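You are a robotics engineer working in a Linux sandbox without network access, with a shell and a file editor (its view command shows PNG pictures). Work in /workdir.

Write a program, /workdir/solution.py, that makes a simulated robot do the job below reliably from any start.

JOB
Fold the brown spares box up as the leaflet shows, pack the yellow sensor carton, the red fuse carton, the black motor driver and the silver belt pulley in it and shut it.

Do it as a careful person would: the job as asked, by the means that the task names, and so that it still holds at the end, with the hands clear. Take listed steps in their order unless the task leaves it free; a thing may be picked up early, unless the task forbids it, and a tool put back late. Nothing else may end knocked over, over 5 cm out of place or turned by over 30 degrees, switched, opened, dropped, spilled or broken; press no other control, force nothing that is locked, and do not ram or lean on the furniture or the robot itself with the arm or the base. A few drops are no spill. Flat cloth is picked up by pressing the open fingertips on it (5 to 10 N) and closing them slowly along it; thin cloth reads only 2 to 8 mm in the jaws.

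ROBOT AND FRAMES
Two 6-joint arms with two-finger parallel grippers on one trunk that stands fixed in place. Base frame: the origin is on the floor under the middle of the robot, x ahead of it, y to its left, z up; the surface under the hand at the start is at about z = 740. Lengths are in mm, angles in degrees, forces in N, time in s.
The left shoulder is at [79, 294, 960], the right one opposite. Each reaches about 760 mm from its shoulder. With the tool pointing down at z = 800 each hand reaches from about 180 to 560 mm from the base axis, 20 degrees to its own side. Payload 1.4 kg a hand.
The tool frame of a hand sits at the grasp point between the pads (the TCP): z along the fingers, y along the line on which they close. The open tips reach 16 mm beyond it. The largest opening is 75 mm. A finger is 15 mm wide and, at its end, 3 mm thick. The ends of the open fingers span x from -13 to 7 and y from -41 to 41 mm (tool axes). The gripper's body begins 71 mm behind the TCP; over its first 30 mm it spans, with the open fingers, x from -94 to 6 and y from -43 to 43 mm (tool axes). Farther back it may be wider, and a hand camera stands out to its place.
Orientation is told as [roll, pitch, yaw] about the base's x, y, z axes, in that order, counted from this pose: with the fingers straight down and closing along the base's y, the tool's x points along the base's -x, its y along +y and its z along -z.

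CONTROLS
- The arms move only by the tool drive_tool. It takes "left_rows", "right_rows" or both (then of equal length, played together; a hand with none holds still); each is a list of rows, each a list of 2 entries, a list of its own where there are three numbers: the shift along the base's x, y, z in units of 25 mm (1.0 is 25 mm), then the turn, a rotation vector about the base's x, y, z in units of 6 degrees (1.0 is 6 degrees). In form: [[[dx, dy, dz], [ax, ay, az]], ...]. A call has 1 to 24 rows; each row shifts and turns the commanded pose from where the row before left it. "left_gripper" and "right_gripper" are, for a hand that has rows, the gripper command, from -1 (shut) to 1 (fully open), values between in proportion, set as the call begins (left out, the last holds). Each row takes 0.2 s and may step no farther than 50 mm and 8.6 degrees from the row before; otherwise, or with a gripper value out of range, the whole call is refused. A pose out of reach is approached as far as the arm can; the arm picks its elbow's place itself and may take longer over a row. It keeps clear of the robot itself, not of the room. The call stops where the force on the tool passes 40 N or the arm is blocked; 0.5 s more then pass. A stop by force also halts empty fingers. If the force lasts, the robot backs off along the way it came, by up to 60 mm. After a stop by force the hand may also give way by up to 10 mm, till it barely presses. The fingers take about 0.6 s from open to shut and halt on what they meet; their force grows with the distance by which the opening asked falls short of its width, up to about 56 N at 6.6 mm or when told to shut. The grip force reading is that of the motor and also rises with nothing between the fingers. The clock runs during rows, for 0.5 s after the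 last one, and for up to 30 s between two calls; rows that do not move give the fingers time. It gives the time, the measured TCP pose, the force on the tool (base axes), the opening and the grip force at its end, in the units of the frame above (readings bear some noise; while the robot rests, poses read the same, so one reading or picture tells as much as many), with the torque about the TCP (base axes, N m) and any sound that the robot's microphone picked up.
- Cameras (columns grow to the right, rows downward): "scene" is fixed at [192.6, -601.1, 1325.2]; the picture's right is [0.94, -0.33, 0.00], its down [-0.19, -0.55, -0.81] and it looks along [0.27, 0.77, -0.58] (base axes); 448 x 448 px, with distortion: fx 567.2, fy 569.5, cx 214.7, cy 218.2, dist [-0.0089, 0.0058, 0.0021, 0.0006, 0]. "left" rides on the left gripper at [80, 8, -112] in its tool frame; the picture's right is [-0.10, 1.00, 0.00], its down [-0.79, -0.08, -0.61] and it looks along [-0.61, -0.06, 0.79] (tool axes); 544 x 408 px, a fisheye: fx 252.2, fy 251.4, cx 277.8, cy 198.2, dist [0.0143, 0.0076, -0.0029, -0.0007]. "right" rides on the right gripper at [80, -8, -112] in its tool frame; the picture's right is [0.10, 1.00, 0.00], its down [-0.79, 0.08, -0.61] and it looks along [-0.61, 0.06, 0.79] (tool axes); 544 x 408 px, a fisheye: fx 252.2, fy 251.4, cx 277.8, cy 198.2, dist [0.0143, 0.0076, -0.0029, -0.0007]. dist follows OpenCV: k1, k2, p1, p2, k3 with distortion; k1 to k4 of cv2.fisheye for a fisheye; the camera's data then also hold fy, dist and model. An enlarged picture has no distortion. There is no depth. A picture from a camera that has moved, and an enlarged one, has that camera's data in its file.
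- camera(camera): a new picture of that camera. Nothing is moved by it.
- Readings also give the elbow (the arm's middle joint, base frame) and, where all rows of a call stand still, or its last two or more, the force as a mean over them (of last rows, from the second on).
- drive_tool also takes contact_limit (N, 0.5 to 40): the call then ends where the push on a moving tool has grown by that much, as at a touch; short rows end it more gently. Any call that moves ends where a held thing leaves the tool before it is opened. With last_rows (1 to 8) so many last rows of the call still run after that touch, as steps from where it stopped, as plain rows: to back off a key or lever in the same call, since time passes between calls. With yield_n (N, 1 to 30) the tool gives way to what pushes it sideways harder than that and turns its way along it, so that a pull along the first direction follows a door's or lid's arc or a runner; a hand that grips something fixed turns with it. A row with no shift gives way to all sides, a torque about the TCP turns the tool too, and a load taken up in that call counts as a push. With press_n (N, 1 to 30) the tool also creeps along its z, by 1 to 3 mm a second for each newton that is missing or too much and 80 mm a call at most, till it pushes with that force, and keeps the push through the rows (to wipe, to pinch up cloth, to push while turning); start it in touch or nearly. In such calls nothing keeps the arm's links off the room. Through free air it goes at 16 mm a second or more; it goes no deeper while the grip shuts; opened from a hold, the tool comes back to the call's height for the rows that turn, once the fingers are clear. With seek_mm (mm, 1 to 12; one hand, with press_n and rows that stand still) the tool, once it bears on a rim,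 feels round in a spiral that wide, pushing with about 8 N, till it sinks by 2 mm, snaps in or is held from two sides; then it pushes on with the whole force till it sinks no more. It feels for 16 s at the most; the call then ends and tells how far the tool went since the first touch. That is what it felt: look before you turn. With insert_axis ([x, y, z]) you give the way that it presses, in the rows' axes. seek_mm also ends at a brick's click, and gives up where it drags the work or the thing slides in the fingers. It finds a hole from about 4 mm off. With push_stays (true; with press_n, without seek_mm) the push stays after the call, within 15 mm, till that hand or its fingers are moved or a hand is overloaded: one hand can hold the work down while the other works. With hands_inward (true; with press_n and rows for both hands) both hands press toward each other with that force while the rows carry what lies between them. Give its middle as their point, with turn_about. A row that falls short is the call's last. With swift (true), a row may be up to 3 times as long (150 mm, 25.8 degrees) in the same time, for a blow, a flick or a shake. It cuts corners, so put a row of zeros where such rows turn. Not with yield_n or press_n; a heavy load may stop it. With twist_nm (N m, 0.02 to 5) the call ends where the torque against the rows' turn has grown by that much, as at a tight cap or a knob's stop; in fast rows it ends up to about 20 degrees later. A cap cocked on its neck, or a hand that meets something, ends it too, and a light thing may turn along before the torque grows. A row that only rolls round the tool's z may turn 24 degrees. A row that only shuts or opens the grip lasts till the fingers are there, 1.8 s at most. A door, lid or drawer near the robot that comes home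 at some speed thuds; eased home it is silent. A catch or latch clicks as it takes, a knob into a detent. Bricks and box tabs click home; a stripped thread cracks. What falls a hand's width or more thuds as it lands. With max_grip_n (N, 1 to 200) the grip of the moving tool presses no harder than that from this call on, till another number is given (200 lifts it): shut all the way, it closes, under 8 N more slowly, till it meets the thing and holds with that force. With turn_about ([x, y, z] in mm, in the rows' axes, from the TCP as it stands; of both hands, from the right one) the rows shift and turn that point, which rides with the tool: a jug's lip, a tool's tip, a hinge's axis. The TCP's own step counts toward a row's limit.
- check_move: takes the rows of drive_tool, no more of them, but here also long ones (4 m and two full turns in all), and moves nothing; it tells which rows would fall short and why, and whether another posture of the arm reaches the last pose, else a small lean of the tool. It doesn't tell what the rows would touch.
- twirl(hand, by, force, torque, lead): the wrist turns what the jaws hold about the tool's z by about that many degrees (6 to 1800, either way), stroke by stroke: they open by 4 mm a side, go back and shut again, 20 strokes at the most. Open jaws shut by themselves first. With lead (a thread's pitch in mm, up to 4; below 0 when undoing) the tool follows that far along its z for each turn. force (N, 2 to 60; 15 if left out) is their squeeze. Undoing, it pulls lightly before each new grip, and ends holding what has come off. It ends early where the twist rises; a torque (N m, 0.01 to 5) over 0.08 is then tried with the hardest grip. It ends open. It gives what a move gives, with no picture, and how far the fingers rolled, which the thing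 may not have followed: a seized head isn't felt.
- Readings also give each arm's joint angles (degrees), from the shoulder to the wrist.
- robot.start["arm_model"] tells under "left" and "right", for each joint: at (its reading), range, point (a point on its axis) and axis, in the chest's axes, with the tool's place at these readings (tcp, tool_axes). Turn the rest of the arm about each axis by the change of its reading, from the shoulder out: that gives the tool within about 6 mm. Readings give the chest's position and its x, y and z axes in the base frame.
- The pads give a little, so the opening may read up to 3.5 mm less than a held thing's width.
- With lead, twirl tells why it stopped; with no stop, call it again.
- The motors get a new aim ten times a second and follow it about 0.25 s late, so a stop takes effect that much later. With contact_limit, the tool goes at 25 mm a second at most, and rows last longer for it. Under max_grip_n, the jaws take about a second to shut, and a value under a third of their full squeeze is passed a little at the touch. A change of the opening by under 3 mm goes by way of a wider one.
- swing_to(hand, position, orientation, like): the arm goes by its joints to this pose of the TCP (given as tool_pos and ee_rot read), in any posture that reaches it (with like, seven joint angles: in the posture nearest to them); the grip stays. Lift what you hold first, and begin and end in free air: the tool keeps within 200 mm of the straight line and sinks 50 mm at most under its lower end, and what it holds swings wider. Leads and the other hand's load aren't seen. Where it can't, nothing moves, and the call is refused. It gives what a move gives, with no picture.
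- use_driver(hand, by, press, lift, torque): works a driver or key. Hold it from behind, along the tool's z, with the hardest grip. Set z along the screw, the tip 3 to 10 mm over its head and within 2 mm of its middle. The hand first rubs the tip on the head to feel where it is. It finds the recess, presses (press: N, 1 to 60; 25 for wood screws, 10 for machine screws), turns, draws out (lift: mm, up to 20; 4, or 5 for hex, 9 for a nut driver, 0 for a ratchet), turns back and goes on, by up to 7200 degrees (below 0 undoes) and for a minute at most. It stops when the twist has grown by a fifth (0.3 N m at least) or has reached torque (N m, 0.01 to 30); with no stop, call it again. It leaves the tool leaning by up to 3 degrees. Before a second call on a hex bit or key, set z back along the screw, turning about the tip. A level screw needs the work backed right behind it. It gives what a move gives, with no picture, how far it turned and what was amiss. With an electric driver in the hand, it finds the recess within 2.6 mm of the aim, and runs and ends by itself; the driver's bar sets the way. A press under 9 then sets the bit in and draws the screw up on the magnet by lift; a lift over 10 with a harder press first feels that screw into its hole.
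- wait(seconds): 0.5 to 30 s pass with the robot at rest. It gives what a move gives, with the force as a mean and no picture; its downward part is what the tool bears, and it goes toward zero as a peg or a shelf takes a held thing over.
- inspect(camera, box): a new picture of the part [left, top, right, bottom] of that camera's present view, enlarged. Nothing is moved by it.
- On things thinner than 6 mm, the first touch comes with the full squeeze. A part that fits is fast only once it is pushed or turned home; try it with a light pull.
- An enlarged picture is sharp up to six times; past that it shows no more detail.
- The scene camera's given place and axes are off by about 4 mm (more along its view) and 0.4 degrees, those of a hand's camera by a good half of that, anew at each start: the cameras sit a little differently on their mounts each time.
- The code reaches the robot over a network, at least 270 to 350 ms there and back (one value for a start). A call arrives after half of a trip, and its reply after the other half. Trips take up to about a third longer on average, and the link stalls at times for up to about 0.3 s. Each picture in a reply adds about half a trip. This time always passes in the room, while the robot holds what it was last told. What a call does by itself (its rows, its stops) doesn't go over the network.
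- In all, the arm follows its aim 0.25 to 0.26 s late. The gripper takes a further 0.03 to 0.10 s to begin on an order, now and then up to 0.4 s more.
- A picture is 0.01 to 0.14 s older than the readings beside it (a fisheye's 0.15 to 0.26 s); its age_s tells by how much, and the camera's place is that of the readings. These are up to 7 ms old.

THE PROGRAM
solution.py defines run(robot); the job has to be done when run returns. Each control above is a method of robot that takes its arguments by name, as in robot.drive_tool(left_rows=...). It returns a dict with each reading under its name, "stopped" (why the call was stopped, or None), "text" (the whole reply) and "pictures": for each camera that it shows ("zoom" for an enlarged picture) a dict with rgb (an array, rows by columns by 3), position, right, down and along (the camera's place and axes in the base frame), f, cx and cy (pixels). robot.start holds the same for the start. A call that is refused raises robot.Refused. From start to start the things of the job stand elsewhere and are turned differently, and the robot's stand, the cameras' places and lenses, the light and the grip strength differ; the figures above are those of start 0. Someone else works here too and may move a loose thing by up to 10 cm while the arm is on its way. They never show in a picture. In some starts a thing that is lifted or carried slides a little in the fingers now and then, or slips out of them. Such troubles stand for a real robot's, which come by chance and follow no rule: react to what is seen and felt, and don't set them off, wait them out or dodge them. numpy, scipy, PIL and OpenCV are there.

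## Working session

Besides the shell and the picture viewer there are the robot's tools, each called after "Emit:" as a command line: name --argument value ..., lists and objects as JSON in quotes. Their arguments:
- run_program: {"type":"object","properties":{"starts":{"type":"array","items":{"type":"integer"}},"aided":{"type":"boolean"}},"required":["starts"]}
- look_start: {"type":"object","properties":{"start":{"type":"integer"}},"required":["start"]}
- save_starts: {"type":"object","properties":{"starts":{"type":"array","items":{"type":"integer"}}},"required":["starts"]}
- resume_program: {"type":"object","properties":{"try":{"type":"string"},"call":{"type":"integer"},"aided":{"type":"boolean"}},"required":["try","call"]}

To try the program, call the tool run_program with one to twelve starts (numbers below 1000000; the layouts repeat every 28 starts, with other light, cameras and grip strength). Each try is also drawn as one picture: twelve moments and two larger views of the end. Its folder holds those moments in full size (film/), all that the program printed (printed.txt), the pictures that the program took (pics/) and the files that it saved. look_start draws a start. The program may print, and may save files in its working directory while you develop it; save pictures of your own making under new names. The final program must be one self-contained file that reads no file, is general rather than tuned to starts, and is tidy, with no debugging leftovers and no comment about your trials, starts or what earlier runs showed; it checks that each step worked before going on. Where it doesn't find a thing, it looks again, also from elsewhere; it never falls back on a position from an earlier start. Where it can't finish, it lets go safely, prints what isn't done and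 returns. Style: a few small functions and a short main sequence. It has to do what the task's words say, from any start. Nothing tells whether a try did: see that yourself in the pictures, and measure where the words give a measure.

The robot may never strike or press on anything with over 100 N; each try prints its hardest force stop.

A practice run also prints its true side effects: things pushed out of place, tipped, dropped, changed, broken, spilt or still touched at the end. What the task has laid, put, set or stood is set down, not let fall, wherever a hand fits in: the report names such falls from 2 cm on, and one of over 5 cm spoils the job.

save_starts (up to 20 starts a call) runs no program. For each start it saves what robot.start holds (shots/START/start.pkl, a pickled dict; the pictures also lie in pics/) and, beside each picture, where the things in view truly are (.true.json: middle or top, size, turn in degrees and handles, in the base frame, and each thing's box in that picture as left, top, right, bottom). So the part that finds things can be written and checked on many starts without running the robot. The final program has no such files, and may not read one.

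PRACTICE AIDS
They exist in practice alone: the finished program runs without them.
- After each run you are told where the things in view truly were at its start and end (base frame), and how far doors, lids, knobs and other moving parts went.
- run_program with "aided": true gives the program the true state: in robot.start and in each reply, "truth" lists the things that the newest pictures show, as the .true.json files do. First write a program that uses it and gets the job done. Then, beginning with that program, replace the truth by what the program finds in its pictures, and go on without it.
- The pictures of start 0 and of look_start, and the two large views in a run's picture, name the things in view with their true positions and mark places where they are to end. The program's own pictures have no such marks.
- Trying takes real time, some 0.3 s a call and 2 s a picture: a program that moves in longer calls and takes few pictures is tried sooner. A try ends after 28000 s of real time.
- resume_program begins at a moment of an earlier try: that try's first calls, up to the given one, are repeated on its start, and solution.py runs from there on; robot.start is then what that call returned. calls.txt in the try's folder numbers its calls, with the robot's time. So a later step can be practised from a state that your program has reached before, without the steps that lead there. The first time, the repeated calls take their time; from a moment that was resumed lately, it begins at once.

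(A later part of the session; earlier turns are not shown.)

View /workdir/runs/082_start29/film.png

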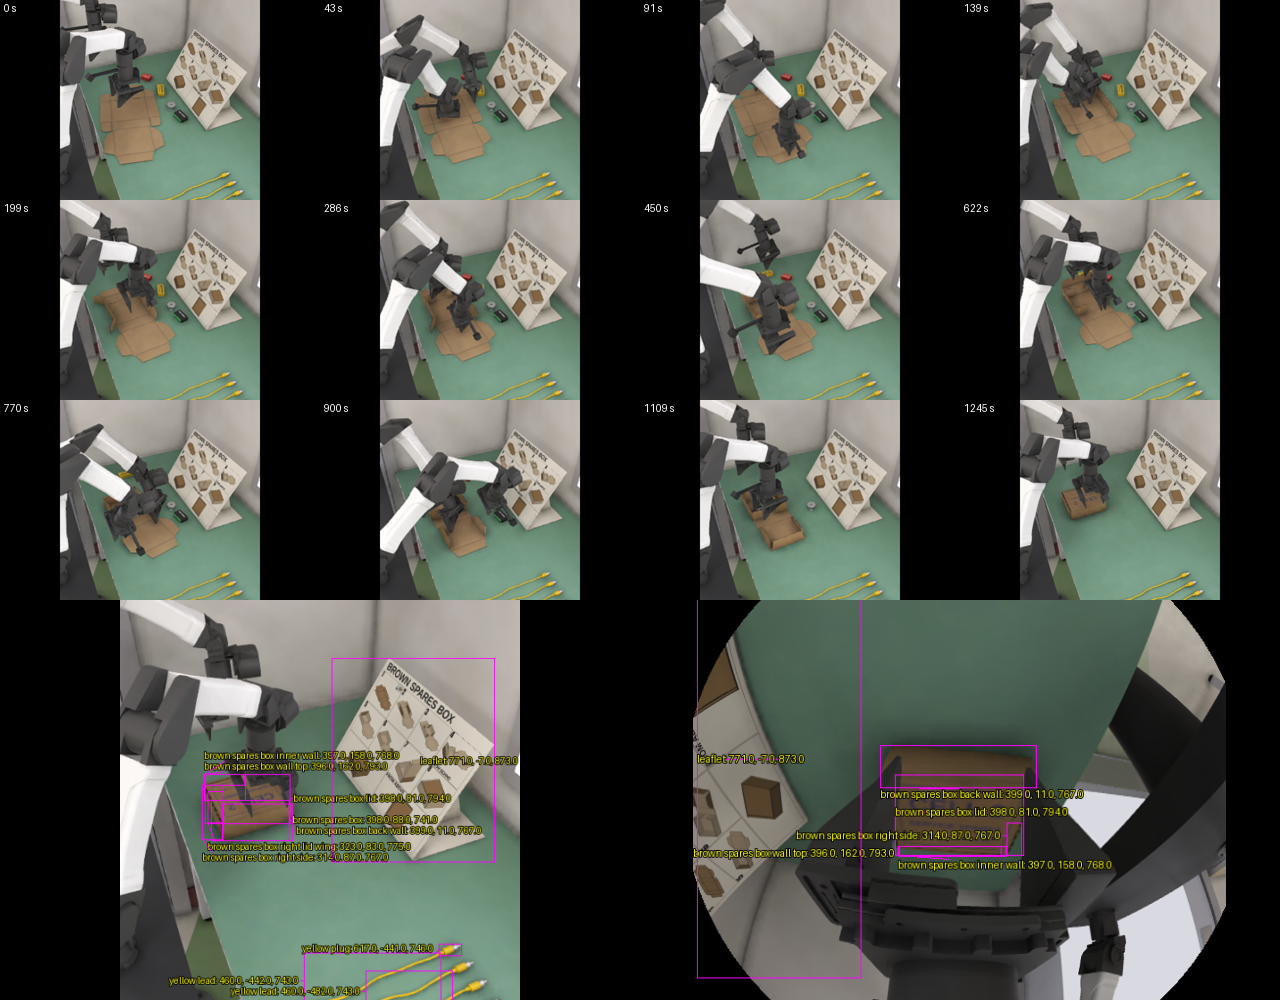

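```bash
cd /workdir && ./lg 082_start28 -1 4
```

```text
/workdir/runs/082_start28
 L1 l 230 (290,131,25)| L2 r 304 (293,130,25)|t8 l(440,220,140)e(-2,0,-1) r(440,-140,140)e(-2,-1,-2) (292,131,741,23,0) yel(525,171,750,-87,0) red(554,65,750,-74,0) bla(544,-33,749,-169,0) sil(548,-133,750,9,0)| L3 l 130 (294,130,24)| L4 r 125 (295,130,25)| W yel(524,176,94) red(556,69,109) bla(549,-28,10) sil(553,-126,-14)|KEEP s call 7|STEP 0 far side wall up|t14 l(0,155,115)e(1,-1,0) r(0,-155,115)e(-1,0,0)| L5 l 157 (290,133,24)| L6 r 204 (291,135,25)| W yel(520,182,93) red(552,77,107)|t23 r(549,-28,80)e(-1,1,3) l(300,280,130)e(-2,0,-2)| L7 r 62 (288,135,25)| W yel(518,181,93) red(549,77,107) sil(547,-118,-13) bla(542,-22,13)|t27 r(542,-22,8)e(2,2,20) g70 b2.1 bla(563,-57,749,-176,0)|t28 r(542,-22,80)e(2,1,-3) bla(565,-58,749,-176,0)|t33 r(542,-22,80)e(2,1,5) l(300,280,130)e(-1,1,-1)| L8 r 72 (289,135,25)| W bla(565,-47,5)|t38 r(565,-47,80)e(2,1,4) l(300,280,130)e(-1,1,-2)| L9 r 34 (290,135,25)| W bla(566,-47,6)|t42 r(566,-47,8)e(-4,-1,1) g70 b1.0|t44 r(566,-47,8)e(-4,1,0) g41 b1.0|t46 r(566,-47,26)e(-7,-2,-14) g41 bla(560,-61,751,-175,2)|t49 r(588,-216,56)e(-5,-5,-15) g41 bla(582,-233,782,178,1)|t52 r(588,-216,7)e(-4,-4,3) g41 b1.0 bla(584,-232,750,178,1)|t54 r(588,-216,8)e(-4,-6,1) g52 b1.1|t56 r(588,-216,80)e(0,-4,-9) g52|t58| L10 r 0 (290,135,25)| W sil(547,-124,-1) bla(586,-220,0)|t64 l(550,76,80)e(1,1,4) r(300,-280,130)e(0,-1,-2)| L11 l 167 (290,131,24)| W red(551,70,106)|t68 l(551,70,8)e(-2,1,2) g64 b1.1|t71 l(551,70,8)e(-1,0,2) g35 b1.3|t72 l(551,70,26)e(-4,2,-11) g35 red(551,67,752,-74,1)|t76 l(540,280,56)e(-3,0,-8) g35 red(544,274,786,-1,1)|t80 l(540,280,7)e(-2,1,4) g35 b1.1 red(545,275,751,0,2)|t81 l(540,280,8)e(-4,3,2) g45 b1.4 red(545,275,750,0,0)|t84 l(540,280,80)e(1,4,-6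) g46|t86| L12 l 0 (290,131,24)| W yel(522,174,94)|t90 r(547,-124,80)e(2,2,3) l(300,280,130)e(3,0,2)| L13 r 69 (291,132,25)| W bla(588,-222,0) sil(549,-124,-4)|t95 r(549,-124,8)e(-3,-1,1) g67 b1.0|t97 r(549,-124,8)e(-2,-1,0) g38 b1.0|t98 r(549,-124,26)e(-5,-3,-12) g38 sil(543,-136,754,10,2)|t101 r(508,-296,56)e(-6,-2,-9) g38 sil(501,-308,788,9,1)|t105 r(508,-296,7)e(-5,-2,1) g37 b1.0 sil(502,-307,750,9,0)|t106 r(508,-296,8)e(-4,-3,0) g48 b1.0 sil(502,-304,750,9,0)|t109 r(508,-296,80)e(-1,-2,-6) g48|t110| L14 r 62 (289,133,25)| W|t118 l(522,174,80)e(1,-2,4) r(300,-280,130)e(0,0,0)| L15 l 181 (291,132,24)| W yel(522,178,94)|t122 l(522,178,8)e(-2,-2,1) g60 b1.0|t124 l(522,178,8)e(-1,-2,1) g31 b1.2|t126 l(522,178,26)e(-5,-1,-9) g31 yel(519,173,755,-87,2)|t130 l(444,360,56)e(-3,-1,-5) g31 yel(446,353,790,-1,1)|t134 l(444,360,7)e(-4,0,3) g31 b1.1 yel(445,353,750,-1,1)|t135 l(444,360,8)e(-4,-4,2) g42 b1.5|t138 l(444,360,80)e(-1,-2,-5) g41|t140| L16 l 106 (291,136,24)| W yel(440,359,0)|t145 l(0,155,115)e(2,-1,1) r(0,-155,115)e(-2,0,1)| L17 l 161 (288,135,24)| L18 r 202 (289,136,24)| W red(540,280,-2)|t150 l(278,306,3)e(-4,0,-2) b0.7 r(408,-128,3)e(-2,-2,-2) b0.8|t153 l(456,210,3)e(13,-4,-2) b0.5 r(396,-240,3)e(1,-6,-1) b0.8 (388,60,742,2,0)|t156 l(456,210,75)e(-3,-1,-3) r(396,-240,75)e(-1,-1,-3) (382,61,742,3,0)|t158 l(0,155,115)e(-2,-1,-2) r(0,-155,115)e(-2,1,0)| L19 l 201 (382,64,4)| L20 r 226 (382,64,4)| W red(542,278,1)|t163 l(370,223,3)e(-1,-1,-2) b0.8 r(404,-225,3)e(-2,-1,-2) b0.8|t165 l(396,210,3)e(2,0,-2) b0.7 r(396,-240,3)e(2,2,-1) b0.9 (399,50,742,-1,0)|t168 l(396,210,75)e(-1,1,-2) r(396,-240,75)e(0,2,-2)|t170 l(0,155,115)e(-1,1,-1) r(0,-155,115)e(-1,2,-1)| L21 l 194 (399,54,0)| L22 r 219 (399,53,0)| W|t176 l(152,0,75)e(2,0,4) r(-44,-26,75)e(-1,-2,-4)| L23 r 238 (397,55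,0)|t179 r(-44,-26,3)e(-4,-1,0) b0.9| L24 l 157 (396,52,0)|t181|t184 l(152,0,0)e(-3,1,-1) b0.9|t187 l(134,0,-1)e(3,0,2) b0.9 r(-44,-26,3)e(-3,2,1) b0.9|t190 l(124,0,32)e(3,-1,0) b0.9 FS=37|t193 l(152,0,75)e(0,1,-3) r(-44,-26,3)e(-2,2,1) b0.9 FS=15| L25 l 130 (398,48,0) FS=13|t195|t198 l(152,20,0)e(3,-1,-1) g40 b0.9 FS=2|t203 l(80,20,38)e(3,0,3) g40 b1.0 r(-44,-26,3)e(-3,5,1) b0.9 FS=91|t205 l(70,20,34)e(-4,0,2) g40 b0.8 FS=117|t206 l(57,20,24)e(-1,0,5) g40 b1.0 FS=135|t208 l(47,20,6)e(29,2,1) g41 b1.0 r(-44,-26,3)e(-1,4,1) b0.9 FFE=-6 FBE=-6|t215 l(68,20,33)e(14,2,2) g40 FS=94 FFE=-1 FBE=-1|t217 l(152,20,75)e(0,-2,4) g40 r(-44,-26,3)e(-2,5,1) b0.9 FS=79| L26 l 156 (397,51,0) FS=85 FFE=-35 FBE=-34|t220 r(-44,-26,75)e(2,2,0)| zoom|KEEP k0 call 98|STEP 1 near side wall up|t225 l(0,155,115)e(0,0,-3) r(0,-155,115)e(-1,-1,-3)| L27 l 176 (399,55,0) FS=81 FFE=-1 FBE=-32| L28 r 186 (399,53,0)| W|t231 r(-152,0,75)e(0,0,0) l(33,26,75)e(0,1,-2)| L29 l 150 (396,51,-1)|t234 l(33,26,3)e(-3,0,-1) b0.9| L30 r 102 (396,53,0)|t236|t239 r(-152,0,0)e(-1,-3,-2) b0.8|t242 r(-134,0,-2)e(0,-4,-2) b0.9 l(33,26,3)e(0,0,-2) b0.9|t245 r(-124,0,31)e(70,15,13) b0.1 NS=10|t248 r(-152,0,75)e(0,2,-2) l(33,26,3)e(-1,0,0) b0.9| L31 r 103 (397,53,0) NS=10|t250|t254 r(-152,-20,0)e(-2,-3,-2) g40 b0.8|t259 r(-81,-20,37)e(8,1,5) g40 b0.6 l(33,26,3)e(-1,-1,-1) b0.9 NS=106|t261 r(-62,-20,29)e(9,2,3) g40 b0.6 NS=133|t263 r(-47,-20,6)e(9,5,11) g40 b1.1 l(33,26,3)e(-1,0,0) b0.9 NS=161 NBE=-78 NFE=-78|t270 r(-68,-20,33)e(4,6,1) g40 NS=121 NBE=-44 NFE=-44|t272 r(-152,-20,75)e(4,0,1) g40 l(33,26,3)e(-1,0,0) b0.9 NS=94| L32 r 127 (399,52,0) NS=92 NFE=-43 NBE=-42|t275 l(33,26,75)e(4,2,0)| zoom|KEEP k1 call 122|STEP 2 front ears in|t280 l(0,155,115)e(2,0,-1) r(0,-155,115)e(-2,-1,2)| L33 l 179 (399,52,0)| L34 r 227 (399,52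,0)| W red(542,276,0)|t283 l(0,100,115)e(1,1,2) r(0,-170,75)e(-1,-4,-3)|t286 r(0,-170,3)e(-2,-2,-1) b0.9| L35 l 202 (398,52,0)|t290 l(91,110,28)e(0,1,2) g46|t292 FS=83|TROUBLE stopped in row 20 (right hand): the force on the tool passed its limit at 40 N (the readings are from after the stop); the commanded pose is now the measured one []|PRINT Trouble: stopped in row 20 (right hand): the force on the tool passed its limit at 40 N (the readings are from after the stop); the commanded pose is now the measured one|t299 l(443,134,46)e(1,-2,0) g6.5 r(398,-119,18)e(1,1,0) (398,39,742,2,0) FFE=66|t301 (396,37,741,3,0) FFE=54|t304 l(443,134,115)e(-3,1,-3) g22 (389,33,741,4,0) FFE=39 FS=79|t307 r(398,-119,114)e(-2,-2,-3) g14|t310 l(300,280,130)e(-1,1,0) g22|t314 r(300,-280,130)e(0,-1,0) g14|t318| L36 l 289 (388,36,5)| L37 r 299 (390,35,5)|t324 l(0,155,115)e(0,-2,1) r(0,-155,115)e(0,0,1)| L38 l 156 (389,36,5)| L39 r 196 (389,35,5)| W red(540,278,1)|t328 l(376,194,3)e(-4,0,-3) b0.7 r(413,-254,3)e(-1,1,-1) b0.9|t331 l(396,210,3)e(0,3,-4) b0.6 r(396,-240,3)e(-2,2,-1) b0.9 (396,49,741,0,0)|t333 l(396,210,75)e(-2,1,-1) r(396,-240,75)e(1,4,-1)|t335 l(0,155,115)e(-2,-1,-1) r(0,-155,115)e(0,3,3)| L40 l 165 (396,52,1)| L41 r 208 (396,51,1)| W|t338 l(0,100,115)e(0,0,0) r(0,-170,75)e(-1,-3,0)|t341 r(0,-170,3)e(-2,-2,-2) b0.9| L42 l 215 (394,50,0) FFE=39|t345 l(68,102,28)e(1,-1,3) g46|t346|t352 l(61,39,27)e(3,-7,-2) g6.6 (396,49,743,0,1) FFE=150 L=3 FS=87 BW=-4|t360 l(42,74,28)e(0,-3,3) g5.9 FFE=90 L=1 BW=-1 FS=80|t365 l(0,100,115)e(0,0,-2) g30 FFE=88| L43 l 171 (394,49,0) FFE=96|t370 l(-106,100,28)e(0,1,0) g46|t372|t377 l(-51,99,28)e(-2,4,0) g5.9 NFE=45 NS=91|t384 l(-65,110,28)e(1,0,0) g5.8 NFE=25|t387 l(0,100,115)e(0,-2,3) g30 NFE=11| L44 l 152 (395,50,0) NFE=10|t396 l(-75,109,28)e(0,0,-1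) g46|t398|t406 l(-66,46,27)e(0,-4,-1) g6.5 NFE=144|t414 l(-51,74,28)e(2,1,-1) g5.8 (396,49,741,0,0) NFE=85|t419 l(0,100,115)e(-2,0,-1) g30| L45 l 158 (395,50,1) NFE=81|t422 r(0,-170,75)e(3,0,0)| zoom|KEEP k2 call 179|STEP 3 back ears in|t424 l(0,155,115)e(-1,1,-1) r(0,-155,115)e(1,3,1)| L46 l 176 (396,51,1)| L47 r 190 (397,52,1)| W|t427 r(0,-100,115)e(0,1,2) l(0,162,75)e(2,0,1)|t430 l(0,162,3)e(-3,1,-5) b0.8| L48 r 198 (395,51,1) FBE=-0|t434 r(91,-110,28)e(0,-1,1) g46|t436 (399,48,742,1,0) FBE=2 FS=87|t444 r(61,-39,27)e(5,7,-3) g6.9 FBE=149 FS=92 FW=-2|t452 r(42,-74,28)e(-1,2,3) g6.2 FBE=87 FS=80|t457 r(0,-100,115)e(-1,-1,-4) g30| L49 r 195 (396,51,1) FBE=90|t462 r(71,-46,32)e(3,-26,1) g44 FBE=97 FW=0 FS=72|t464 r(82,-44,32)e(6,-29,3) FBE=106 FS=83|t472 r(0,-100,115)e(0,1,-4) g44 (401,49,741,2,0) FBE=87 FS=70|t477 r(-107,-100,28)e(0,-1,1) g46|t479|t485 r(-51,-99,28)e(-1,-4,1) g6.4 NBE=42 NS=89|t491 r(-65,-110,28)e(1,-1,-1) g6.3 NBE=20|t495 r(0,-100,115)e(2,-1,3) g30 NBE=8| L50 r 122 (406,50,1) FBE=102 NS=87 NBE=9|t504 r(-80,-110,28)e(-1,-2,-1) g45|t506|t514 r(-66,-46,27)e(0,4,-2) g7.1 NBE=141 NS=92|t522 r(-51,-74,28)e(1,-3,-3) g7.2 NBE=82|t527 r(0,-100,115)e(-1,-2,-3) g30| L51 r 117 (404,50,1) NS=91 NBE=78|t532 r(-71,-46,32)e(0,-2,1) g44 NBE=125|t534 r(-82,-44,32)e(0,-4,1) g5.3 (404,50,741,3,0) NBE=172|t543 r(0,-100,115)e(0,1,6) g44 NBE=102 NS=90|t545 l(0,162,75)e(3,-1,0)| zoom|KEEP k3 call 219|STEP 4 front wall rolled over|t547 l(0,155,115)e(1,-1,1) r(0,-155,115)e(0,-2,-1)| L52 l 162 (405,50,3) NBE=102| L53 r 177 (404,50,3)| W red(543,274,0)|t553 l(0,199,75)e(1,0,1) r(-4,-38,75)e(-2,-1,-3)| L54 r 205 (401,52,3) FFE=90|t557 r(-4,-38,3)e(-1,0,2) b0.9 (413,50,741,3,0) FS=80| L55 l 128 (411,53,3) FBE=99|t559|t562 l(0,199,0)e(-1,-1,-2) b0.8|t564 l(0,182,-2)e(-2,2,0) b0.9 r(-4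,-38,3)e(-7,-1,0) b0.9 (416,51,741,4,0)|t568 l(0,158,66)e(6,-32,-3) b0.1|t570 l(0,199,75)e(1,0,-3) r(-4,-38,3)e(-5,-1,2) b0.9| L56 l 148 (416,54,5)|t572|t575 l(0,199,0)e(-2,0,-2) b0.7|t577 l(0,182,-2)e(-4,2,0) b0.9 r(-4,-38,3)e(-10,0,0) b0.9 (419,53,741,5,0)|t581 l(0,158,66)e(8,-37,0) b0.0|t583 l(0,199,75)e(2,1,0) r(-4,-38,3)e(-7,0,2) b0.9| L57 l 150 (418,55,5)|t585|t588 l(0,199,0)e(-2,0,-2) b0.7|t590 l(0,182,-2)e(-4,1,0) b0.9 r(-4,-38,3)e(-10,-1,0) b0.9 (421,53,741,5,0)|t594 l(0,158,67)e(7,-31,-1) b0.0|t596 l(0,199,75)e(2,1,0) r(-4,-38,3)e(-8,-1,2) b0.9| L58 l 151 (420,55,6)|t598|t601 l(0,199,0)e(-3,0,-2) b0.7|t603 l(0,182,-2)e(-6,1,0) b0.9 r(-4,-38,3)e(-9,-2,1) b0.9 (423,53,741,6,0)|t607 l(0,158,66)e(5,-36,-1) b0.0|t609 l(0,199,75)e(1,1,-1) r(-4,-38,3)e(-8,-1,2) b0.9| L59 l 153 (422,56,7)|t611|t614 l(0,199,0)e(-4,-1,-2) b0.7|t616 l(0,182,-2)e(-6,1,0) b0.9 r(-4,-38,3)e(-10,-2,1) b0.9 (425,54,741,7,0)|t620 l(0,158,66)e(5,-33,0) b0.0|t622 l(0,199,75)e(-1,0,0) r(-4,-38,3)e(-9,-1,2) b0.9| L60 l 156 (424,57,7)|t624|t627 l(0,199,0)e(-4,0,-2) b0.7|t629 l(0,182,-2)e(-5,1,0) b0.9 r(-4,-38,3)e(-11,-1,1) b0.9|t633 l(0,158,66)e(7,-38,1) b0.0 (427,54,741,7,0)|t635 l(0,199,75)e(2,0,0) r(-4,-38,3)e(-9,-1,2) b0.9| L61 l 154 (426,56,8)|PRINT Trouble: the front wall does not come up|t637 l(402,253,91)e(-1,0,0) r(422,4,13)e(0,2,3)|t639 (427,52,741,8,0)|t641 l(402,253,121)e(-1,0,-1) g14|t645 r(422,4,114)e(-2,1,-2) g14|t647 l(300,280,130)e(0,0,2) g14|t651 r(300,-280,130)e(2,0,1) g14|t656| L62 l 290 (423,52,8)| L63 r 319 (426,54,8)|t661 l(0,155,115)e(3,-2,2) r(0,-155,115)e(0,2,2)| L64 l 173 (425,55,8)| L65 r 199 (426,53,8)| W red(540,278,1)|t669 r(588,-222,80)e(5,-1,3) l(300,280,130)e(0,0,1)| L66 r 92 (431,54,9)| W sil(514,-296,-10) bla(592,-226,-1)|TROUBLE the right hand cannot reach [ 588.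 -226. 827.] []|PRINT Trouble: the right hand cannot reach [ 588. -226. 827.]|t671 l(298,280,146)e(0,0,0) r(588,-224,85)e(-2,0,-4)|t673|t675 l(298,280,176)e(0,-1,1)|TROUBLE the right hand cannot reach [ 588. -224. 833.] []|t677 l(300,280,130)e(1,-1,-1)|t680 r(300,-280,130)e(2,-1,2)|t685| L67 l 287 (423,52,9)| L68 r 321 (426,53,8)|t690 l(0,155,115)e(2,-2,3) r(0,-155,115)e(1,0,3)| L69 l 173 (425,53,8)| L70 r 203 (426,52,8)| W|t695 l(403,211,3)e(-2,-1,-3) b0.7 r(467,-235,3)e(0,-1,-2) b0.8|t697 l(396,210,3)e(-7,0,-2) b0.8 r(396,-240,3)e(-2,1,0) b0.9 (397,50,742,2,0)|t700 l(396,210,75)e(-1,-3,-2) r(396,-240,75)e(4,2,-1)|t702 l(0,155,115)e(-1,-2,-1) r(0,-155,115)e(0,2,2)| L71 l 175 (397,52,2)| L72 r 203 (396,51,3)| W|t708 l(0,199,75)e(-1,1,-1) r(-4,-38,75)e(-1,-1,-3)| L73 r 220 (394,53,3)|t711 r(-4,-38,3)e(-1,1,1) b0.9 (405,51,741,3,0) FBE=84 FS=84| L74 l 128 (402,53,3)|t713|t716 l(0,199,0)e(-2,1,-1) b0.8|t719 l(0,182,-1)e(-3,1,0) b0.9 r(-4,-38,3)e(-5,0,0) b0.9 (407,52,741,3,0)|t722 l(0,158,67)e(6,-33,-2) b0.0|t724 l(0,199,75)e(1,1,0) r(-4,-38,3)e(-4,0,2) b0.9| L75 l 151 (405,53,4)|t726|t729 l(0,199,0)e(-2,1,-1) b0.7|t732 l(0,182,-1)e(-3,1,0) b0.9 r(-4,-38,3)e(-8,0,0) b0.9|t735 l(0,158,67)e(9,-37,0) b0.0|t737 l(0,199,75)e(1,0,1) r(-4,-38,3)e(-6,0,1) b0.9| L76 l 149 (406,53,5)|t739 (409,52,741,4,0)|t742 l(0,199,0)e(-3,0,-1) b0.8|t745 l(0,182,-1)e(-4,1,0) b0.9 r(-4,-38,3)e(-7,0,1) b0.9|t748 l(0,158,67)e(-3,-4,-1) b0.8 IW=11 WT=12 FW=29|t750 l(0,199,75)e(3,0,-1) r(-4,-38,3)e(-6,0,1) b0.9 IW=-0 WT=-0 FW=8| L77 l 139 (408,54,5) FW=8|t752|t756 l(0,199,0)e(-2,0,0) g40 b0.9 FW=6|t761 l(0,76,76)e(0,-2,7) g40 b0.8 r(-4,-38,3)e(-7,-1,0) b0.9 (411,52,741,5,0) IW=6 WT=12 FW=84 NS=87 NFE=89|t764 l(0,199,75)e(1,-1,2) g40 r(-4,-38,3)e(-6,0,2) b0.9 IW=1 WT=5 FW=40 NFE=84| L78 l 154 (408,51,6)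 FW=40 WT=6|t767 l(0,175,54)e(-2,2,-1) g35|t773 l(0,47,30)e(-4,-4,6) g36 b1.1 WT=44 IW=88 FW=88 NFE=89|[left tool]|[left tool]|t779 l(0,66,21)e(-3,0,2) g24 b1.1 IW=110 FS=86|t785 r(0,-155,115)e(1,-1,-5) (413,51,741,6,0)|t787 l(0,67,12)e(-2,0,3) g30 (413,53,741,6,0) IW=107 WT=50 FFE=90|t789 l(0,75,16)e(0,-7,0) g8.4 (412,45,743,4,1) IW=122 FW=91 WT=57 BW=1|t791 l(0,73,16)e(-1,-3,-3) g8.9 b0.6 (410,47,742,4,0)|t793 l(0,78,7)e(1,-13,4) g17 b1.0 (414,42,741,4,0) IW=119 WT=60|t795 l(0,73,10)e(-3,1,-2) g9.9 (409,50,743,4,1)|t797 l(0,67,12)e(-3,0,0) g30 (411,54,744,4,2) IW=109 WT=47|t799 l(0,75,16)e(-1,-1,-4) g8.4 (411,50,746,4,3) IW=122 WT=57|t801 l(0,73,16)e(-5,4,-10) g8.7 b-0.3 (407,54,743,5,1)|t803 l(0,78,7)e(-1,-24,-4) g15 b0.8 (416,32,741,4,0) IW=120 WT=60|t805 l(0,73,10)e(0,-1,-2) g9.4 (413,48,744,4,2)|t807 l(0,67,12)e(-2,1,-3) g30 (412,54,743,4,1) IW=110 WT=47|t809 l(0,75,16)e(-1,-1,-4) g8.3 (411,51,746,4,3) IW=123 WT=56|t811 l(0,73,16)e(-5,4,-9) g9 b-0.2 (408,54,743,5,1) IW=120 WT=59|t813 l(0,78,7)e(-3,-15,-3) g17 b0.8 (413,39,741,4,0)|[left tool]|t816 l(0,73,10)e(0,-5,-4) g9.8 (414,44,743,5,1)|t818 l(0,67,12)e(-3,5,-7) g30 (412,56,742,4,0) IW=110 WT=47|t820 l(0,75,16)e(0,-3,-5) g8.6 (413,48,746,4,3) IW=122 WT=57|t822 l(0,73,16)e(-3,5,-12) g8.9 b-0.6 (410,53,742,5,0) IW=120 WT=59|t824 l(0,78,7)e(-1,-11,-4) g18 b0.8 (416,42,741,4,0)|t826 l(0,73,10)e(0,0,-5) g11 (414,49,742,4,1)|t831 l(0,100,115)e(7,4,-4) g44 (364,123,820,-52,21) FW=88 IW=110 WT=43 FS=88 BW=5| L79 l 157 (320,102,39) FW=121 WT=90 IW=90 NFE=87|t834 l(0,77,89)e(69,-57,15) g8.8 (331,113,817,-46,21) FW=90 IW=121 WT=58 NS=89 BW=1|t838 l(0,77,54)e(83,-57,-1) g8.8 b0.2 (333,116,766,-46,19) BW=19|t841 l(0,100,115)e(60,-48,24) g10 (309,127,856,-40,22) NBE=100| zoom|KEEP k4 call 358|
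```

```bash
cd /workdir && ./lg 082_start29 4 4; for r in 066 067 068; do ./lg ${r}_ | tail -c 2300; done
```

```text
/workdir/runs/082_start29
STEP 4 front wall rolled over|t417 l(0,155,115)e(0,-1,-2) r(0,-155,115)e(0,-3,-3)| L35 l 145 (398,51,5) NBE=102| L36 r 149 (399,52,5)| W red(571,241,125) bla(595,-100,102) sil(588,-21,4)|t427 l(591,108,80)e(-3,2,6) r(300,-280,130)e(-2,1,3) FS=58| L37 l 35 (399,50,5)| W yel(594,106,69)|t432 l(594,106,8)e(-2,1,10) g60 b1.4|t434 l(594,106,8)e(-4,2,7) g34 b2.0 yel(602,113,750,-110,0)|t436 l(594,106,26)e(-5,2,-5) g34 yel(599,113,754,-110,1)|t440 l(476,312,80)e(0,4,-3) g34 yel(484,319,810,-179,13)|t444 l(476,312,7)e(1,3,11) g34 b1.6 yel(485,319,753,-179,12)|t445 l(476,312,8)e(-2,3,2) g44 b1.4 yel(485,320,750,-179,0)|t448 l(476,312,80)e(-1,3,-4) g44|t450| L38 l 56 (402,53,6)| W yel(476,316,1)|t454 l(0,155,115)e(-1,-1,0) r(0,-155,115)e(-2,2,5)| L39 l 160 (397,52,5)| L40 r 143 (397,53,5)| W bla(592,-99,101) sil(584,-21,-14)|t460 l(0,199,75)e(1,0,0) r(-4,-38,75)e(-3,-2,-4)| L41 r 197 (395,56,5)|t464 r(-4,-38,3)e(-7,-1,-3) b0.9 (412,55,741,5,0) FS=62| L42 l 170 (402,55,5)|t466|t469 l(0,199,0)e(-5,1,-2) b0.6|t471 l(0,182,-2)e(-5,0,0) b0.9 r(-4,-38,3)e(-11,-3,-4) b0.9|t475 l(0,158,66)e(7,-33,0) b0.1|t477 l(0,199,75)e(2,5,0) r(-4,-38,3)e(-11,-3,-3) b0.9| L43 l 162 (403,55,5)|t479|t482 l(0,199,0)e(-6,1,-3) b0.6|t485 l(0,182,-3)e(-7,0,0) b0.9 r(-4,-38,3)e(-11,-2,-4) b0.9 (414,54,741,5,0)|t488 l(0,158,65)e(4,-37,-2) b0.0|t490 l(0,199,75)e(-2,-1,1) r(-4,-38,3)e(-11,-3,-4) b0.9| L44 l 165 (404,54,5)|t492|t495 l(0,199,0)e(-4,1,-3) b0.6|t498 l(0,182,-3)e(-6,1,0) b0.9 r(-4,-38,3)e(-12,-3,-4) b0.9|t501 l(0,158,65)e(7,-32,1) b-0.0|t503 l(0,199,75)e(1,-1,0) r(-4,-38,3)e(-12,-2,-4) b0.9| L45 l 156 (404,54,5)|t505|t508 l(0,199,0)e(-6,1,-3) b0.5|t511 l(0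,182,-3)e(-6,1,0) b0.9 r(-4,-38,3)e(-11,-3,-4) b0.9|t514 l(0,158,65)e(3,-35,-1) b0.0|t516 l(0,199,75)e(1,1,0) r(-4,-38,3)e(-11,-3,-4) b0.9| L46 l 164 (406,54,5)|t518|t522 l(0,199,0)e(-9,1,-3) b0.5|t524 l(0,182,-3)e(-8,1,0) b0.9 r(-4,-38,3)e(-11,-3,-4) b0.9|t528 l(0,158,65)e(2,-32,-2) b0.0|t530 l(0,199,75)e(-1,2,0) r(-4,-38,3)e(-11,-3,-3) b0.9 FBE=92| L47 l 154 (406,53,6)|t532|t535 l(0,199,0)e(-7,0,-3) b0.5|t537 l(0,182,-3)e(-8,1,0) b0.9 r(-4,-38,3)e(-12,-2,-4) b0.9 (416,53,741,6,0)|t541 l(0,158,65)e(-8,-4,0) b0.8 IW=13 WT=14 FW=27|t543 l(0,199,75)e(-1,0,1) r(-4,-38,3)e(-11,-2,-3) b0.9 IW=-0 WT=-0 FW=6| L48 l 157 (406,53,6) FW=7|t545|t548 l(0,199,0)e(-4,1,-2) g40 b0.7|t554 l(0,76,76)e(-2,-8,7) g40 b0.4 r(-4,-38,3)e(-10,-3,-3) b0.9 IW=6 WT=7 FW=90 FFE=92 NFE=90|t556 l(0,199,75)e(0,-1,2) g40 r(-4,-38,3)e(-11,-2,-3) b0.9 IW=1 WT=1 FW=43 NFE=84| L49 l 143 (405,53,6) FW=43 WT=3|t559 l(0,172,58)e(-2,0,1) g35 FFE=87|t566 l(0,47,30)e(-7,-11,30) g35 b2.0 WT=62 IW=12 FW=92 NFE=131 FFE=133 NS=85 FS=66|t567 l(0,66,21)e(-6,-13,37) g25 b5.3 IW=10 WT=65|t573 r(0,-155,115)e(-2,1,-3) (418,53,741,6,0) WT=67 FW=97 NFE=140 FFE=148 NS=79 FS=73|t576 l(0,67,12)e(-1,-16,40) g30 (420,51,741,6,0)|t578 l(0,75,16)e(6,-34,37) (426,54,741,6,0) WT=69 FS=75 FBE=89|t579 l(0,73,16)e(6,-35,40) b5.6|t581 l(0,78,7)e(2,-38,42) b1.8 NFE=143 FFE=151|t583 l(0,73,10)e(7,-31,41) WT=72 NS=82|t585 l(0,67,12)e(11,-20,40) g29 (432,49,741,5,0) FS=78|t587 l(0,75,16)e(17,-36,36) (436,53,741,5,0) FW=95|t589 l(0,73,16)e(18,-37,39) b5.4 WT=74|t591 l(0,78,7)e(15,-40,42) b1.8|t593 l(0,73,10)e(17,-33,41) FS=80|t595 l(0,67,12)e(20,-32,38) g30 (438,59,741,5,0) IW=7 WT=79 FW=93 NFE=136 NS=85 FS=82|t597 l(0,75,16)e(25,-41,33) (440,67,741,5,0) IW=12 NFE=126 FFE=148 FS=89 NS=88|t599 l(0,73,16)e(27,-43,36) b4.9|t601 l(0,78,7)e(23,-46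,37) b1.6 IW=14 FFE=151 FS=92|t603 l(0,73,10)e(25,-38,37) NFE=105|t605 l(0,67,12)e(28,-36,35) g30 (442,80,741,5,0) IW=12 WT=81 FW=91 NFE=94|t607 l(0,75,16)e(29,-30,32) FFE=147 NFE=90|t608 l(0,73,16)e(31,-32,35) b4.9|t611 l(0,78,7)e(27,-34,37) b1.6|t612 l(0,73,10)e(29,-29,37)|t617 l(0,100,115)e(-1,-2,-2) g44 (419,105,742,8,0) IW=1 WT=48 FW=56 NFE=88 FFE=91 FS=74| L50 l 120 (413,70,8) FW=-8 WT=89 IW=90|PRINT Trouble: the front wall's tabs do not hold|t620 l(394,153,130)e(0,-1,-1) g44 r(420,-103,129)e(-1,0,-1)|t622|t624 l(394,153,160)e(0,-1,-1) g58|t626 r(420,-103,159)e(-3,-1,-4) g14|t630 l(300,280,130)e(2,0,3) g58|t634 r(300,-280,130)e(1,1,1) g14|t639| L51 l 207 (413,71,7) WT=58 IW=37| L52 r 215 (411,105,8)|t645 l(0,155,115)e(3,-1,0) r(0,-155,115)e(3,1,5)| L53 l 143 (422,51,7)| L54 r 124 (408,105,8)| W red(571,245,125) bla(594,-94,99) yel(476,319,2)|t650 l(403,140,3)e(7,-6,41) b3.1 r(446,-182,3)e(-1,1,-4) b0.7 (422,113,741,7,0) IW=16 WT=81 FW=91 FFE=124 NFE=91 FS=92|t652 l(396,85,3)e(25,6,43) b2.5 r(396,-240,3)e(-8,4,-2) b0.8 (429,71,741,0,0) IW=21 WT=78 NFE=94|t655 l(396,85,75)e(8,2,1) r(396,-240,75)e(1,4,-1) (414,58,742,2,0) IW=11 WT=63 FW=82 FFE=96 NFE=89 FS=78|t657 l(0,155,115)e(3,-2,1) r(0,-155,115)e(1,3,3) (404,58,742,4,0) IW=7 WT=43 FW=49 FFE=91 NFE=87| L55 l 145 (404,14,4) FW=-4 IW=31| L56 r 133 (393,61,5)| W red(568,248,125) sil(586,-15,8)|t663 l(0,155,115)e(2,-3,0) r(-4,-38,75)e(0,0,-4) FS=74|t666 r(-4,-38,3)e(-2,1,-3) b0.9 (414,59,741,5,0) FBE=87 FS=83| L57 l 202 (406,66,4) FW=53|t671 l(0,120,69)e(0,0,3) g35|t676 l(0,47,30)e(-1,-9,4) g35 b1.1 WT=99 FW=90 IW=33 FFE=93 NFE=90 FBE=90 FS=91|t677 l(0,66,21)e(0,-10,6) g23 b1.6 IW=50|t683 r(0,-155,115)e(2,0,-4) (416,64,741,5,0) FFE=90|t685 l(0,67,12)e(3,-2,7) g30 (416,67,741,5,0) IW=54|t688 l(0,75,16)e(6,-11,6) g8.7 (416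,57,742,3,0) IW=109 WT=71 FS=88|t689 l(0,73,16)e(6,-6,5) g9.1 b1.5 (415,60,742,3,0)|SOUND heard: click, click []|t691 l(0,78,7)e(4,-11,11) g16 b1.1 IW=101 WT=80|t694 l(0,73,10)e(3,-1,1) g10 (412,65,742,2,0)|t698 l(0,100,115)e(2,-1,1) g44 IW=99| L58 l 162 (401,66,2) FW=91 WT=90 IW=90| zoom|KEEP k4 call 289|
/workdir/runs/066_start10
t54 r(-152,0,75)e(0,-1,-2) l(33,26,75)e(-3,3,-4)| L1 l 180 (400,60,0)|t58 l(33,26,3)e(-7,-1,-2) b0.9| L2 r 122 (400,61,0)|8 7 s-1 (-1,-6,-1) (-1,-7,-3) -0.0>7.6|3 7 s-1 (0,-8,-1) (0,-9,-4) -0.0>7.1|-2 7 s-2 (0,-8,-1) (0,-9,-4) -0.0>6.0|-6 7 s-2 (0,-7,0) (1,-7,-2) -0.0>9.7|-11 7 s-2 (0,-5,1) (58,27,47) -0.0>0.2|(405,62,0)|T 8 9 stopped in row 5 (right hand): the arm was blocked|t138 r(-152,0,75)e(3,1,2) l(33,26,3)e(-9,-2,-1) b0.9 (412,64,741,0,0)| L3 r 122 (406,62,0)|T 3 9 stopped in row 5 (right hand): the arm was blocked|t152 r(-152,0,75)e(4,0,4) l(33,26,3)e(-5,-1,-1) b0.9| L4 r 123 (405,62,0)|T -2 9 stopped in row 5 (right hand): the arm was blocked|t167 r(-152,0,75)e(3,0,2) l(33,26,3)e(-6,-1,-2) b0.9| L5 r 123 (406,63,0)|T -6 9 stopped in row 5 (right hand): the arm was blocked|t181 r(-152,0,75)e(2,-1,1) l(33,26,3)e(-6,-3,-1) b0.9| L6 r 123 (408,62,0)|-11 9 s-2 (-1,-8,0) (79,33,66) -0.0>0.1|(410,63,0)|8 6 s-3 (-3,-10,-1) (-3,-11,-4) -0.0>6.7|3 6 s-3 (-1,-9,0) (0,-9,-4) -0.0>5.9|-2 6 s-3 (-1,-9,-1) (0,-11,-5) -0.0>6.2|-6 6 s-3 (0,-8,0) (0,-9,-4) -0.0>6.5|-11 6 s-2 (-1,-7,-1) (53,29,47) -0.0>0.8|(411,63,0)|t263 l(33,26,75)e(-3,3,-4) (416,64,741,0,0)|
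 b1.7 WT=70 IW=20 FW=91 FFE=104 NFE=122 NS=86|t325 l(0,66,21)e(-4,-6,28) g26 b4.0 WT=67 IW=29 NS=89|t327 l(0,67,11)e(-4,-7,38) g29 b5.4|t329 l(0,75,12)e(1,-13,36) WT=78 IW=19 NFE=115 FS=88|t331 l(0,73,14)e(0,-15,36) b4.1 NFE=117|t336 l(0,100,115)e(-1,1,-1) g40 IW=13 WT=45 NS=73 FW=52 NFE=84 FFE=87|t338 r(-4,-38,75)e(3,0,1) (421,62,741,2,0) FS=80|t342 l(0,155,115)e(2,3,-1) r(0,-155,115)e(-2,-2,-2)| snap| zoom|KEEP front call 137|t348 r(139,-205,75)e(-1,-5,3) l(-40,-182,75)e(-5,1,2)| L19 l 196 (408,60,3)|t351 l(-40,-182,3)e(-4,-5,1) b0.9| L20 r 148 (413,59,3)|t355 r(125,-205,0)e(5,-2,-2) b0.9|t357 r(122,-205,-2)e(4,-2,0) b0.9 l(-40,-182,3)e(-7,-1,1) b0.9|t360 r(116,-205,21)e(3,-2,1) b0.9 FG=32|t363 r(139,-205,75)e(-4,-1,-7) l(-40,-182,3)e(-6,-1,1) b0.9 FG=11| L21 r 134 (414,58,2) FG=10|t365|t373 r(64,-225,25)e(-11,0,-4) g40 b0.7 l(-40,-182,3)e(-8,-1,1) b0.9 FG=143|t375 r(50,-225,5)e(-6,1,-1) g40 b0.9 l(-40,-182,3)e(-7,-1,0) b0.9 FG=172|t382 r(64,-225,25)e(3,0,1) g40 FG=117|t384 r(139,-225,75)e(-4,1,2) g40 l(-40,-182,3)e(-7,-1,1) b0.9 FG=102| L22 r 239 (414,58,2) FG=68|t386|t390 r(64,-225,25)e(-18,-1,-11) g40 b0.3 l(-40,-182,3)e(-8,-1,2) b0.9 FG=158|t392 r(50,-225,5)e(-5,0,0) g40 b0.9 l(-40,-182,3)e(-7,-1,1) b0.9 FG=172|t399 r(64,-225,25)e(3,-1,2) g40 FG=114|t401 r(139,-225,75)e(-3,0,-6) g40 l(-40,-182,3)e(-8,-1,1) b0.9 FG=104| L23 r 215 (414,59,2) FG=63|t403|t408 r(64,-225,25)e(-18,-1,-11) g40 b0.3 l(-40,-182,3)e(-9,-1,1) b0.9 FG=156|t410 r(50,-225,5)e(-6,0,0) g40 b0.9 l(-40,-182,3)e(-7,-2,1) b0.9 FG=172|t417 r(64,-225,25)e(2,0,2) g40 FG=113|t419 r(139,-225,75)e(-3,-1,-3) g40 l(-40,-182,3)e(-8,-1,1) b0.9 FG=104| L24 r 239 (415,59,2) FG=67|t421|t425 r(64,-225,25)e(-17,-2,-10) g40 b0.3 l(-40,-182,3)e(-9,-1,1) b0.9 FG=154|t427 r(50,-225,5)e(-6,0,-1) g40 b0.9 l(-40,-182,3)e(-8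,-1,1) b0.9 FG=172|t434 r(64,-225,25)e(5,0,3) g40 FG=112|t436 r(139,-225,75)e(-1,-1,-3) g40 l(-40,-182,3)e(-8,-2,1) b0.9 FG=104| L25 r 239 (414,59,2) FG=108|t440 l(-40,-182,75)e(1,-3,0)| zoom|t443 r(-139,-205,75)e(3,-1,1) l(30,-182,75)e(2,1,5)| L26 l 148 (411,59,3) FG=106|t447 l(30,-182,3)e(-3,-2,0) b0.9| L27 r 156 (413,62,3)|t451 r(-125,-205,0)e(-17,-3,-2) b1.3|TROUBLE stopped in row 6 (left hand): the arm was blocked (hand on something outside); the commanded pose is now the measured one []|
,742,-1,0) NFE=85 NS=89|t226 l(0,100,115)e(-1,1,0) g30| L12 l 166 (406,63,1) NS=91 NFE=87|t230 r(0,-170,75)e(0,1,0)|t231 r(0,-100,115)e(-1,3,1) l(0,162,75)e(2,5,3)|t234 l(0,162,3)e(-4,3,-6) b0.8| L13 r 212 (408,63,0)|t238 r(109,-100,28)e(1,-1,3) g46|t240 FBE=-41|t248 r(61,-39,27)e(1,2,3) g6.7 FBE=146|t256 r(42,-74,28)e(-5,-1,-3) g6.4 FBE=84|t260 r(0,-100,115)e(-2,-1,-4) g30| L14 r 191 (408,64,0) FBE=84|t266 r(-108,-100,28)e(0,0,3) g46|t267|t273 r(-46,-92,28)e(-2,-5,1) g7 NBE=54|t279 r(-60,-108,28)e(-1,-2,-2) g6.7 NBE=29|t282 r(0,-100,115)e(2,0,3) g29 NBE=20| L15 r 168 (409,63,0) NBE=20|t291 r(-70,-108,28)e(-1,0,1) g46|t292|t298 r(-66,-46,27)e(-1,4,-1) g6.3 (416,64,742,0,0) NBE=149|t306 r(-51,-74,28)e(-1,-3,-5) g6.4 NBE=84 NS=86|t311 r(0,-100,115)e(-2,-1,-3) g30| L16 r 181 (411,62,0) NS=88 NBE=87|t314 l(0,162,75)e(1,2,1)|KEEP ears call 117|t318 l(0,199,75)e(0,0,1) r(-4,-38,75)e(-1,-1,-2)| L17 r 222 (410,62,1)|t322 r(-4,-38,3)e(1,-1,2) b0.9 FBE=82 FS=92| L18 l 158 (412,63,1)|t326 l(0,185,0)e(-5,2,-3) b0.8|t328 l(0,182,-3)e(-6,1,0) b0.9 r(-4,-38,3)e(-4,-1,-2) b0.9|t331 l(0,167,53)e(5,-32,-2) b-0.0|t333 l(0,199,75)e(2,2,-1) r(-4,-38,3)e(-4,0,-1) b0.9| L19 l 150 (413,63,1)|t335|t343 l(0,76,77)e(0,-15,4) g40 b-0.0 r(-4,-38,3)e(-5,0,-2) b0.9|t345 l(0,199,75)e(0,0,1) g40 r(-4,-38,3)e(-5,0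,-2) b0.9| L20 l 150 (411,62,1)|t349 l(0,185,0)e(-5,3,-3) b0.9|t351 l(0,182,-3)e(-5,2,0) b0.9 r(-4,-38,3)e(-3,0,-2) b0.9|t354 l(0,167,53)e(-6,-5,-2) b0.7 (417,62,741,0,0) IW=14 WT=16 FBE=79 FW=17|t356 l(0,199,75)e(2,2,-1) r(-4,-38,3)e(-4,0,-2) b0.9 IW=-1 WT=2 FW=2| L21 l 147 (413,62,1) FW=3|t358|t366 l(0,76,77)e(-2,-6,4) g40 b0.5 r(-4,-38,3)e(-5,0,-2) b0.9 IW=6 WT=10 FBE=76 FW=88 FFE=90 NFE=89|t369 l(0,199,75)e(-2,-2,0) g40 r(-4,-38,3)e(-5,0,-2) b0.9 IW=1 WT=4 FW=42 NFE=83| L22 l 155 (412,60,1) FW=41 WT=6|KEEP wall call 141|t372 l(0,174,56)e(-4,1,-1) g35|t378 l(0,47,30)e(-9,-2,-4) g35 b0.8 WT=90 FW=90 IW=51 NFE=92 NS=89|t380 l(0,66,21)e(-9,0,-1) g24 b0.7 IW=59 WT=97 NFE=90|t382 l(0,67,11)e(-7,-1,3) g29 b1.2|t384 l(0,75,12)e(-5,-3,4) g9 (419,61,742,0,0) IW=113 WT=67|t386 l(0,73,14)e(-4,0,2) g8.2 b1.1 IW=116 WT=64|t390 l(0,100,115)e(-1,0,-2) g40 IW=63 WT=54 FW=52 NFE=87|t393 r(-4,-38,75)e(2,2,0) FBE=73|t397 l(0,155,115)e(-2,0,-2) r(0,-155,115)e(-3,0,-2)| snap| zoom|KEEP front call 153|
```

```bash
cd /workdir && ls bak; grep -n "def pry" -A24 bak/src_06*/e_fold.py | tail -32; ls runs/082_start28 runs/082_start28/film | head -60
```

```text
g_lid_076.py
src_068
src_079
src_080
119:    def pry(self, cell, along, push):
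120-        """Pushes the flat rim toward the other hand with shut fingers, and carries it up a little by friction."""
121-        axes, rim = self.axes(5), self.rim(along, 0)[0]
122-        line = (self.holder.spot - rim) * [1, 1, 0]
123-        inward = line / -(line @ self.outward)
124-        touch = Way(rim + 3 * self.outward, axes, self.nail, -3 * self.outward - 4 * UP, 10)
125-        cell.move({self.hand: self.landing(along, 5, self.nail) + [touch]}, {self.hand: 0}, hold=0)
126-        sunk = -cell.miss(self.hand, touch)[2] * UP
127-        ways = [Way(rim + sunk, axes, self.nail, max(push, 7) * inward - down * UP) for down in (3, 3, 2)]
128-        cell.move({self.hand: ways, **self.holder.brace(-0.65 * push * inward)})
129-        if cell.miss(self.hand, ways[0]) @ self.outward < 10:
130-            ways = []
131-            for angle in range(0, 35, 4):
132-                rim, radial, normal = self.rim(along, angle)
133-                force = self.lift * min(angle / 13, 1) * normal + turn(np.cross(self.outward, UP) * angle) @ inward * push
134-                ways.append(Way(rim + sunk, self.axes(np.clip(angle - 14, 5, 16)), self.nail, force))
135-            cell.move({self.hand: ways})
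136-        cell.move({self.hand: [self.beside(along, 35), self.beside(along, 75)], **self.holder.brace(0)})
137-
138-    def sweep(self, along, first, last, undercut):
139-        """Ways that set the outer finger under the raised rim and lead the panel round its crease."""
140-        axes, flush, start = self.axes(-undercut), 90 - undercut, self.rim(along, first)[0]
141-        deepest = max(0.3 * self.length, 15)
142-        depth = np.clip(start[2] - 2, 4, deepest)
143-        if start[2] > deepest + 5:
runs/082_start28:
calls.txt
film
film.png
k0.pkl
k1.pkl
k2.pkl
k3.pkl
k4.pkl
k5.pkl
k6.pkl
k7.pkl
k8.pkl
k9.pkl
log.txt
pics
printed.txt
s.pkl
solution.py

runs/082_start28/film:
00_0s.png
01_38s.png
02_91s.png
03_134s.png
04_198s.png
05_314s.png
06_442s.png
07_682s.png
08_803s.png
09_949s.png
10_1169s.png
11_1333s.png
```

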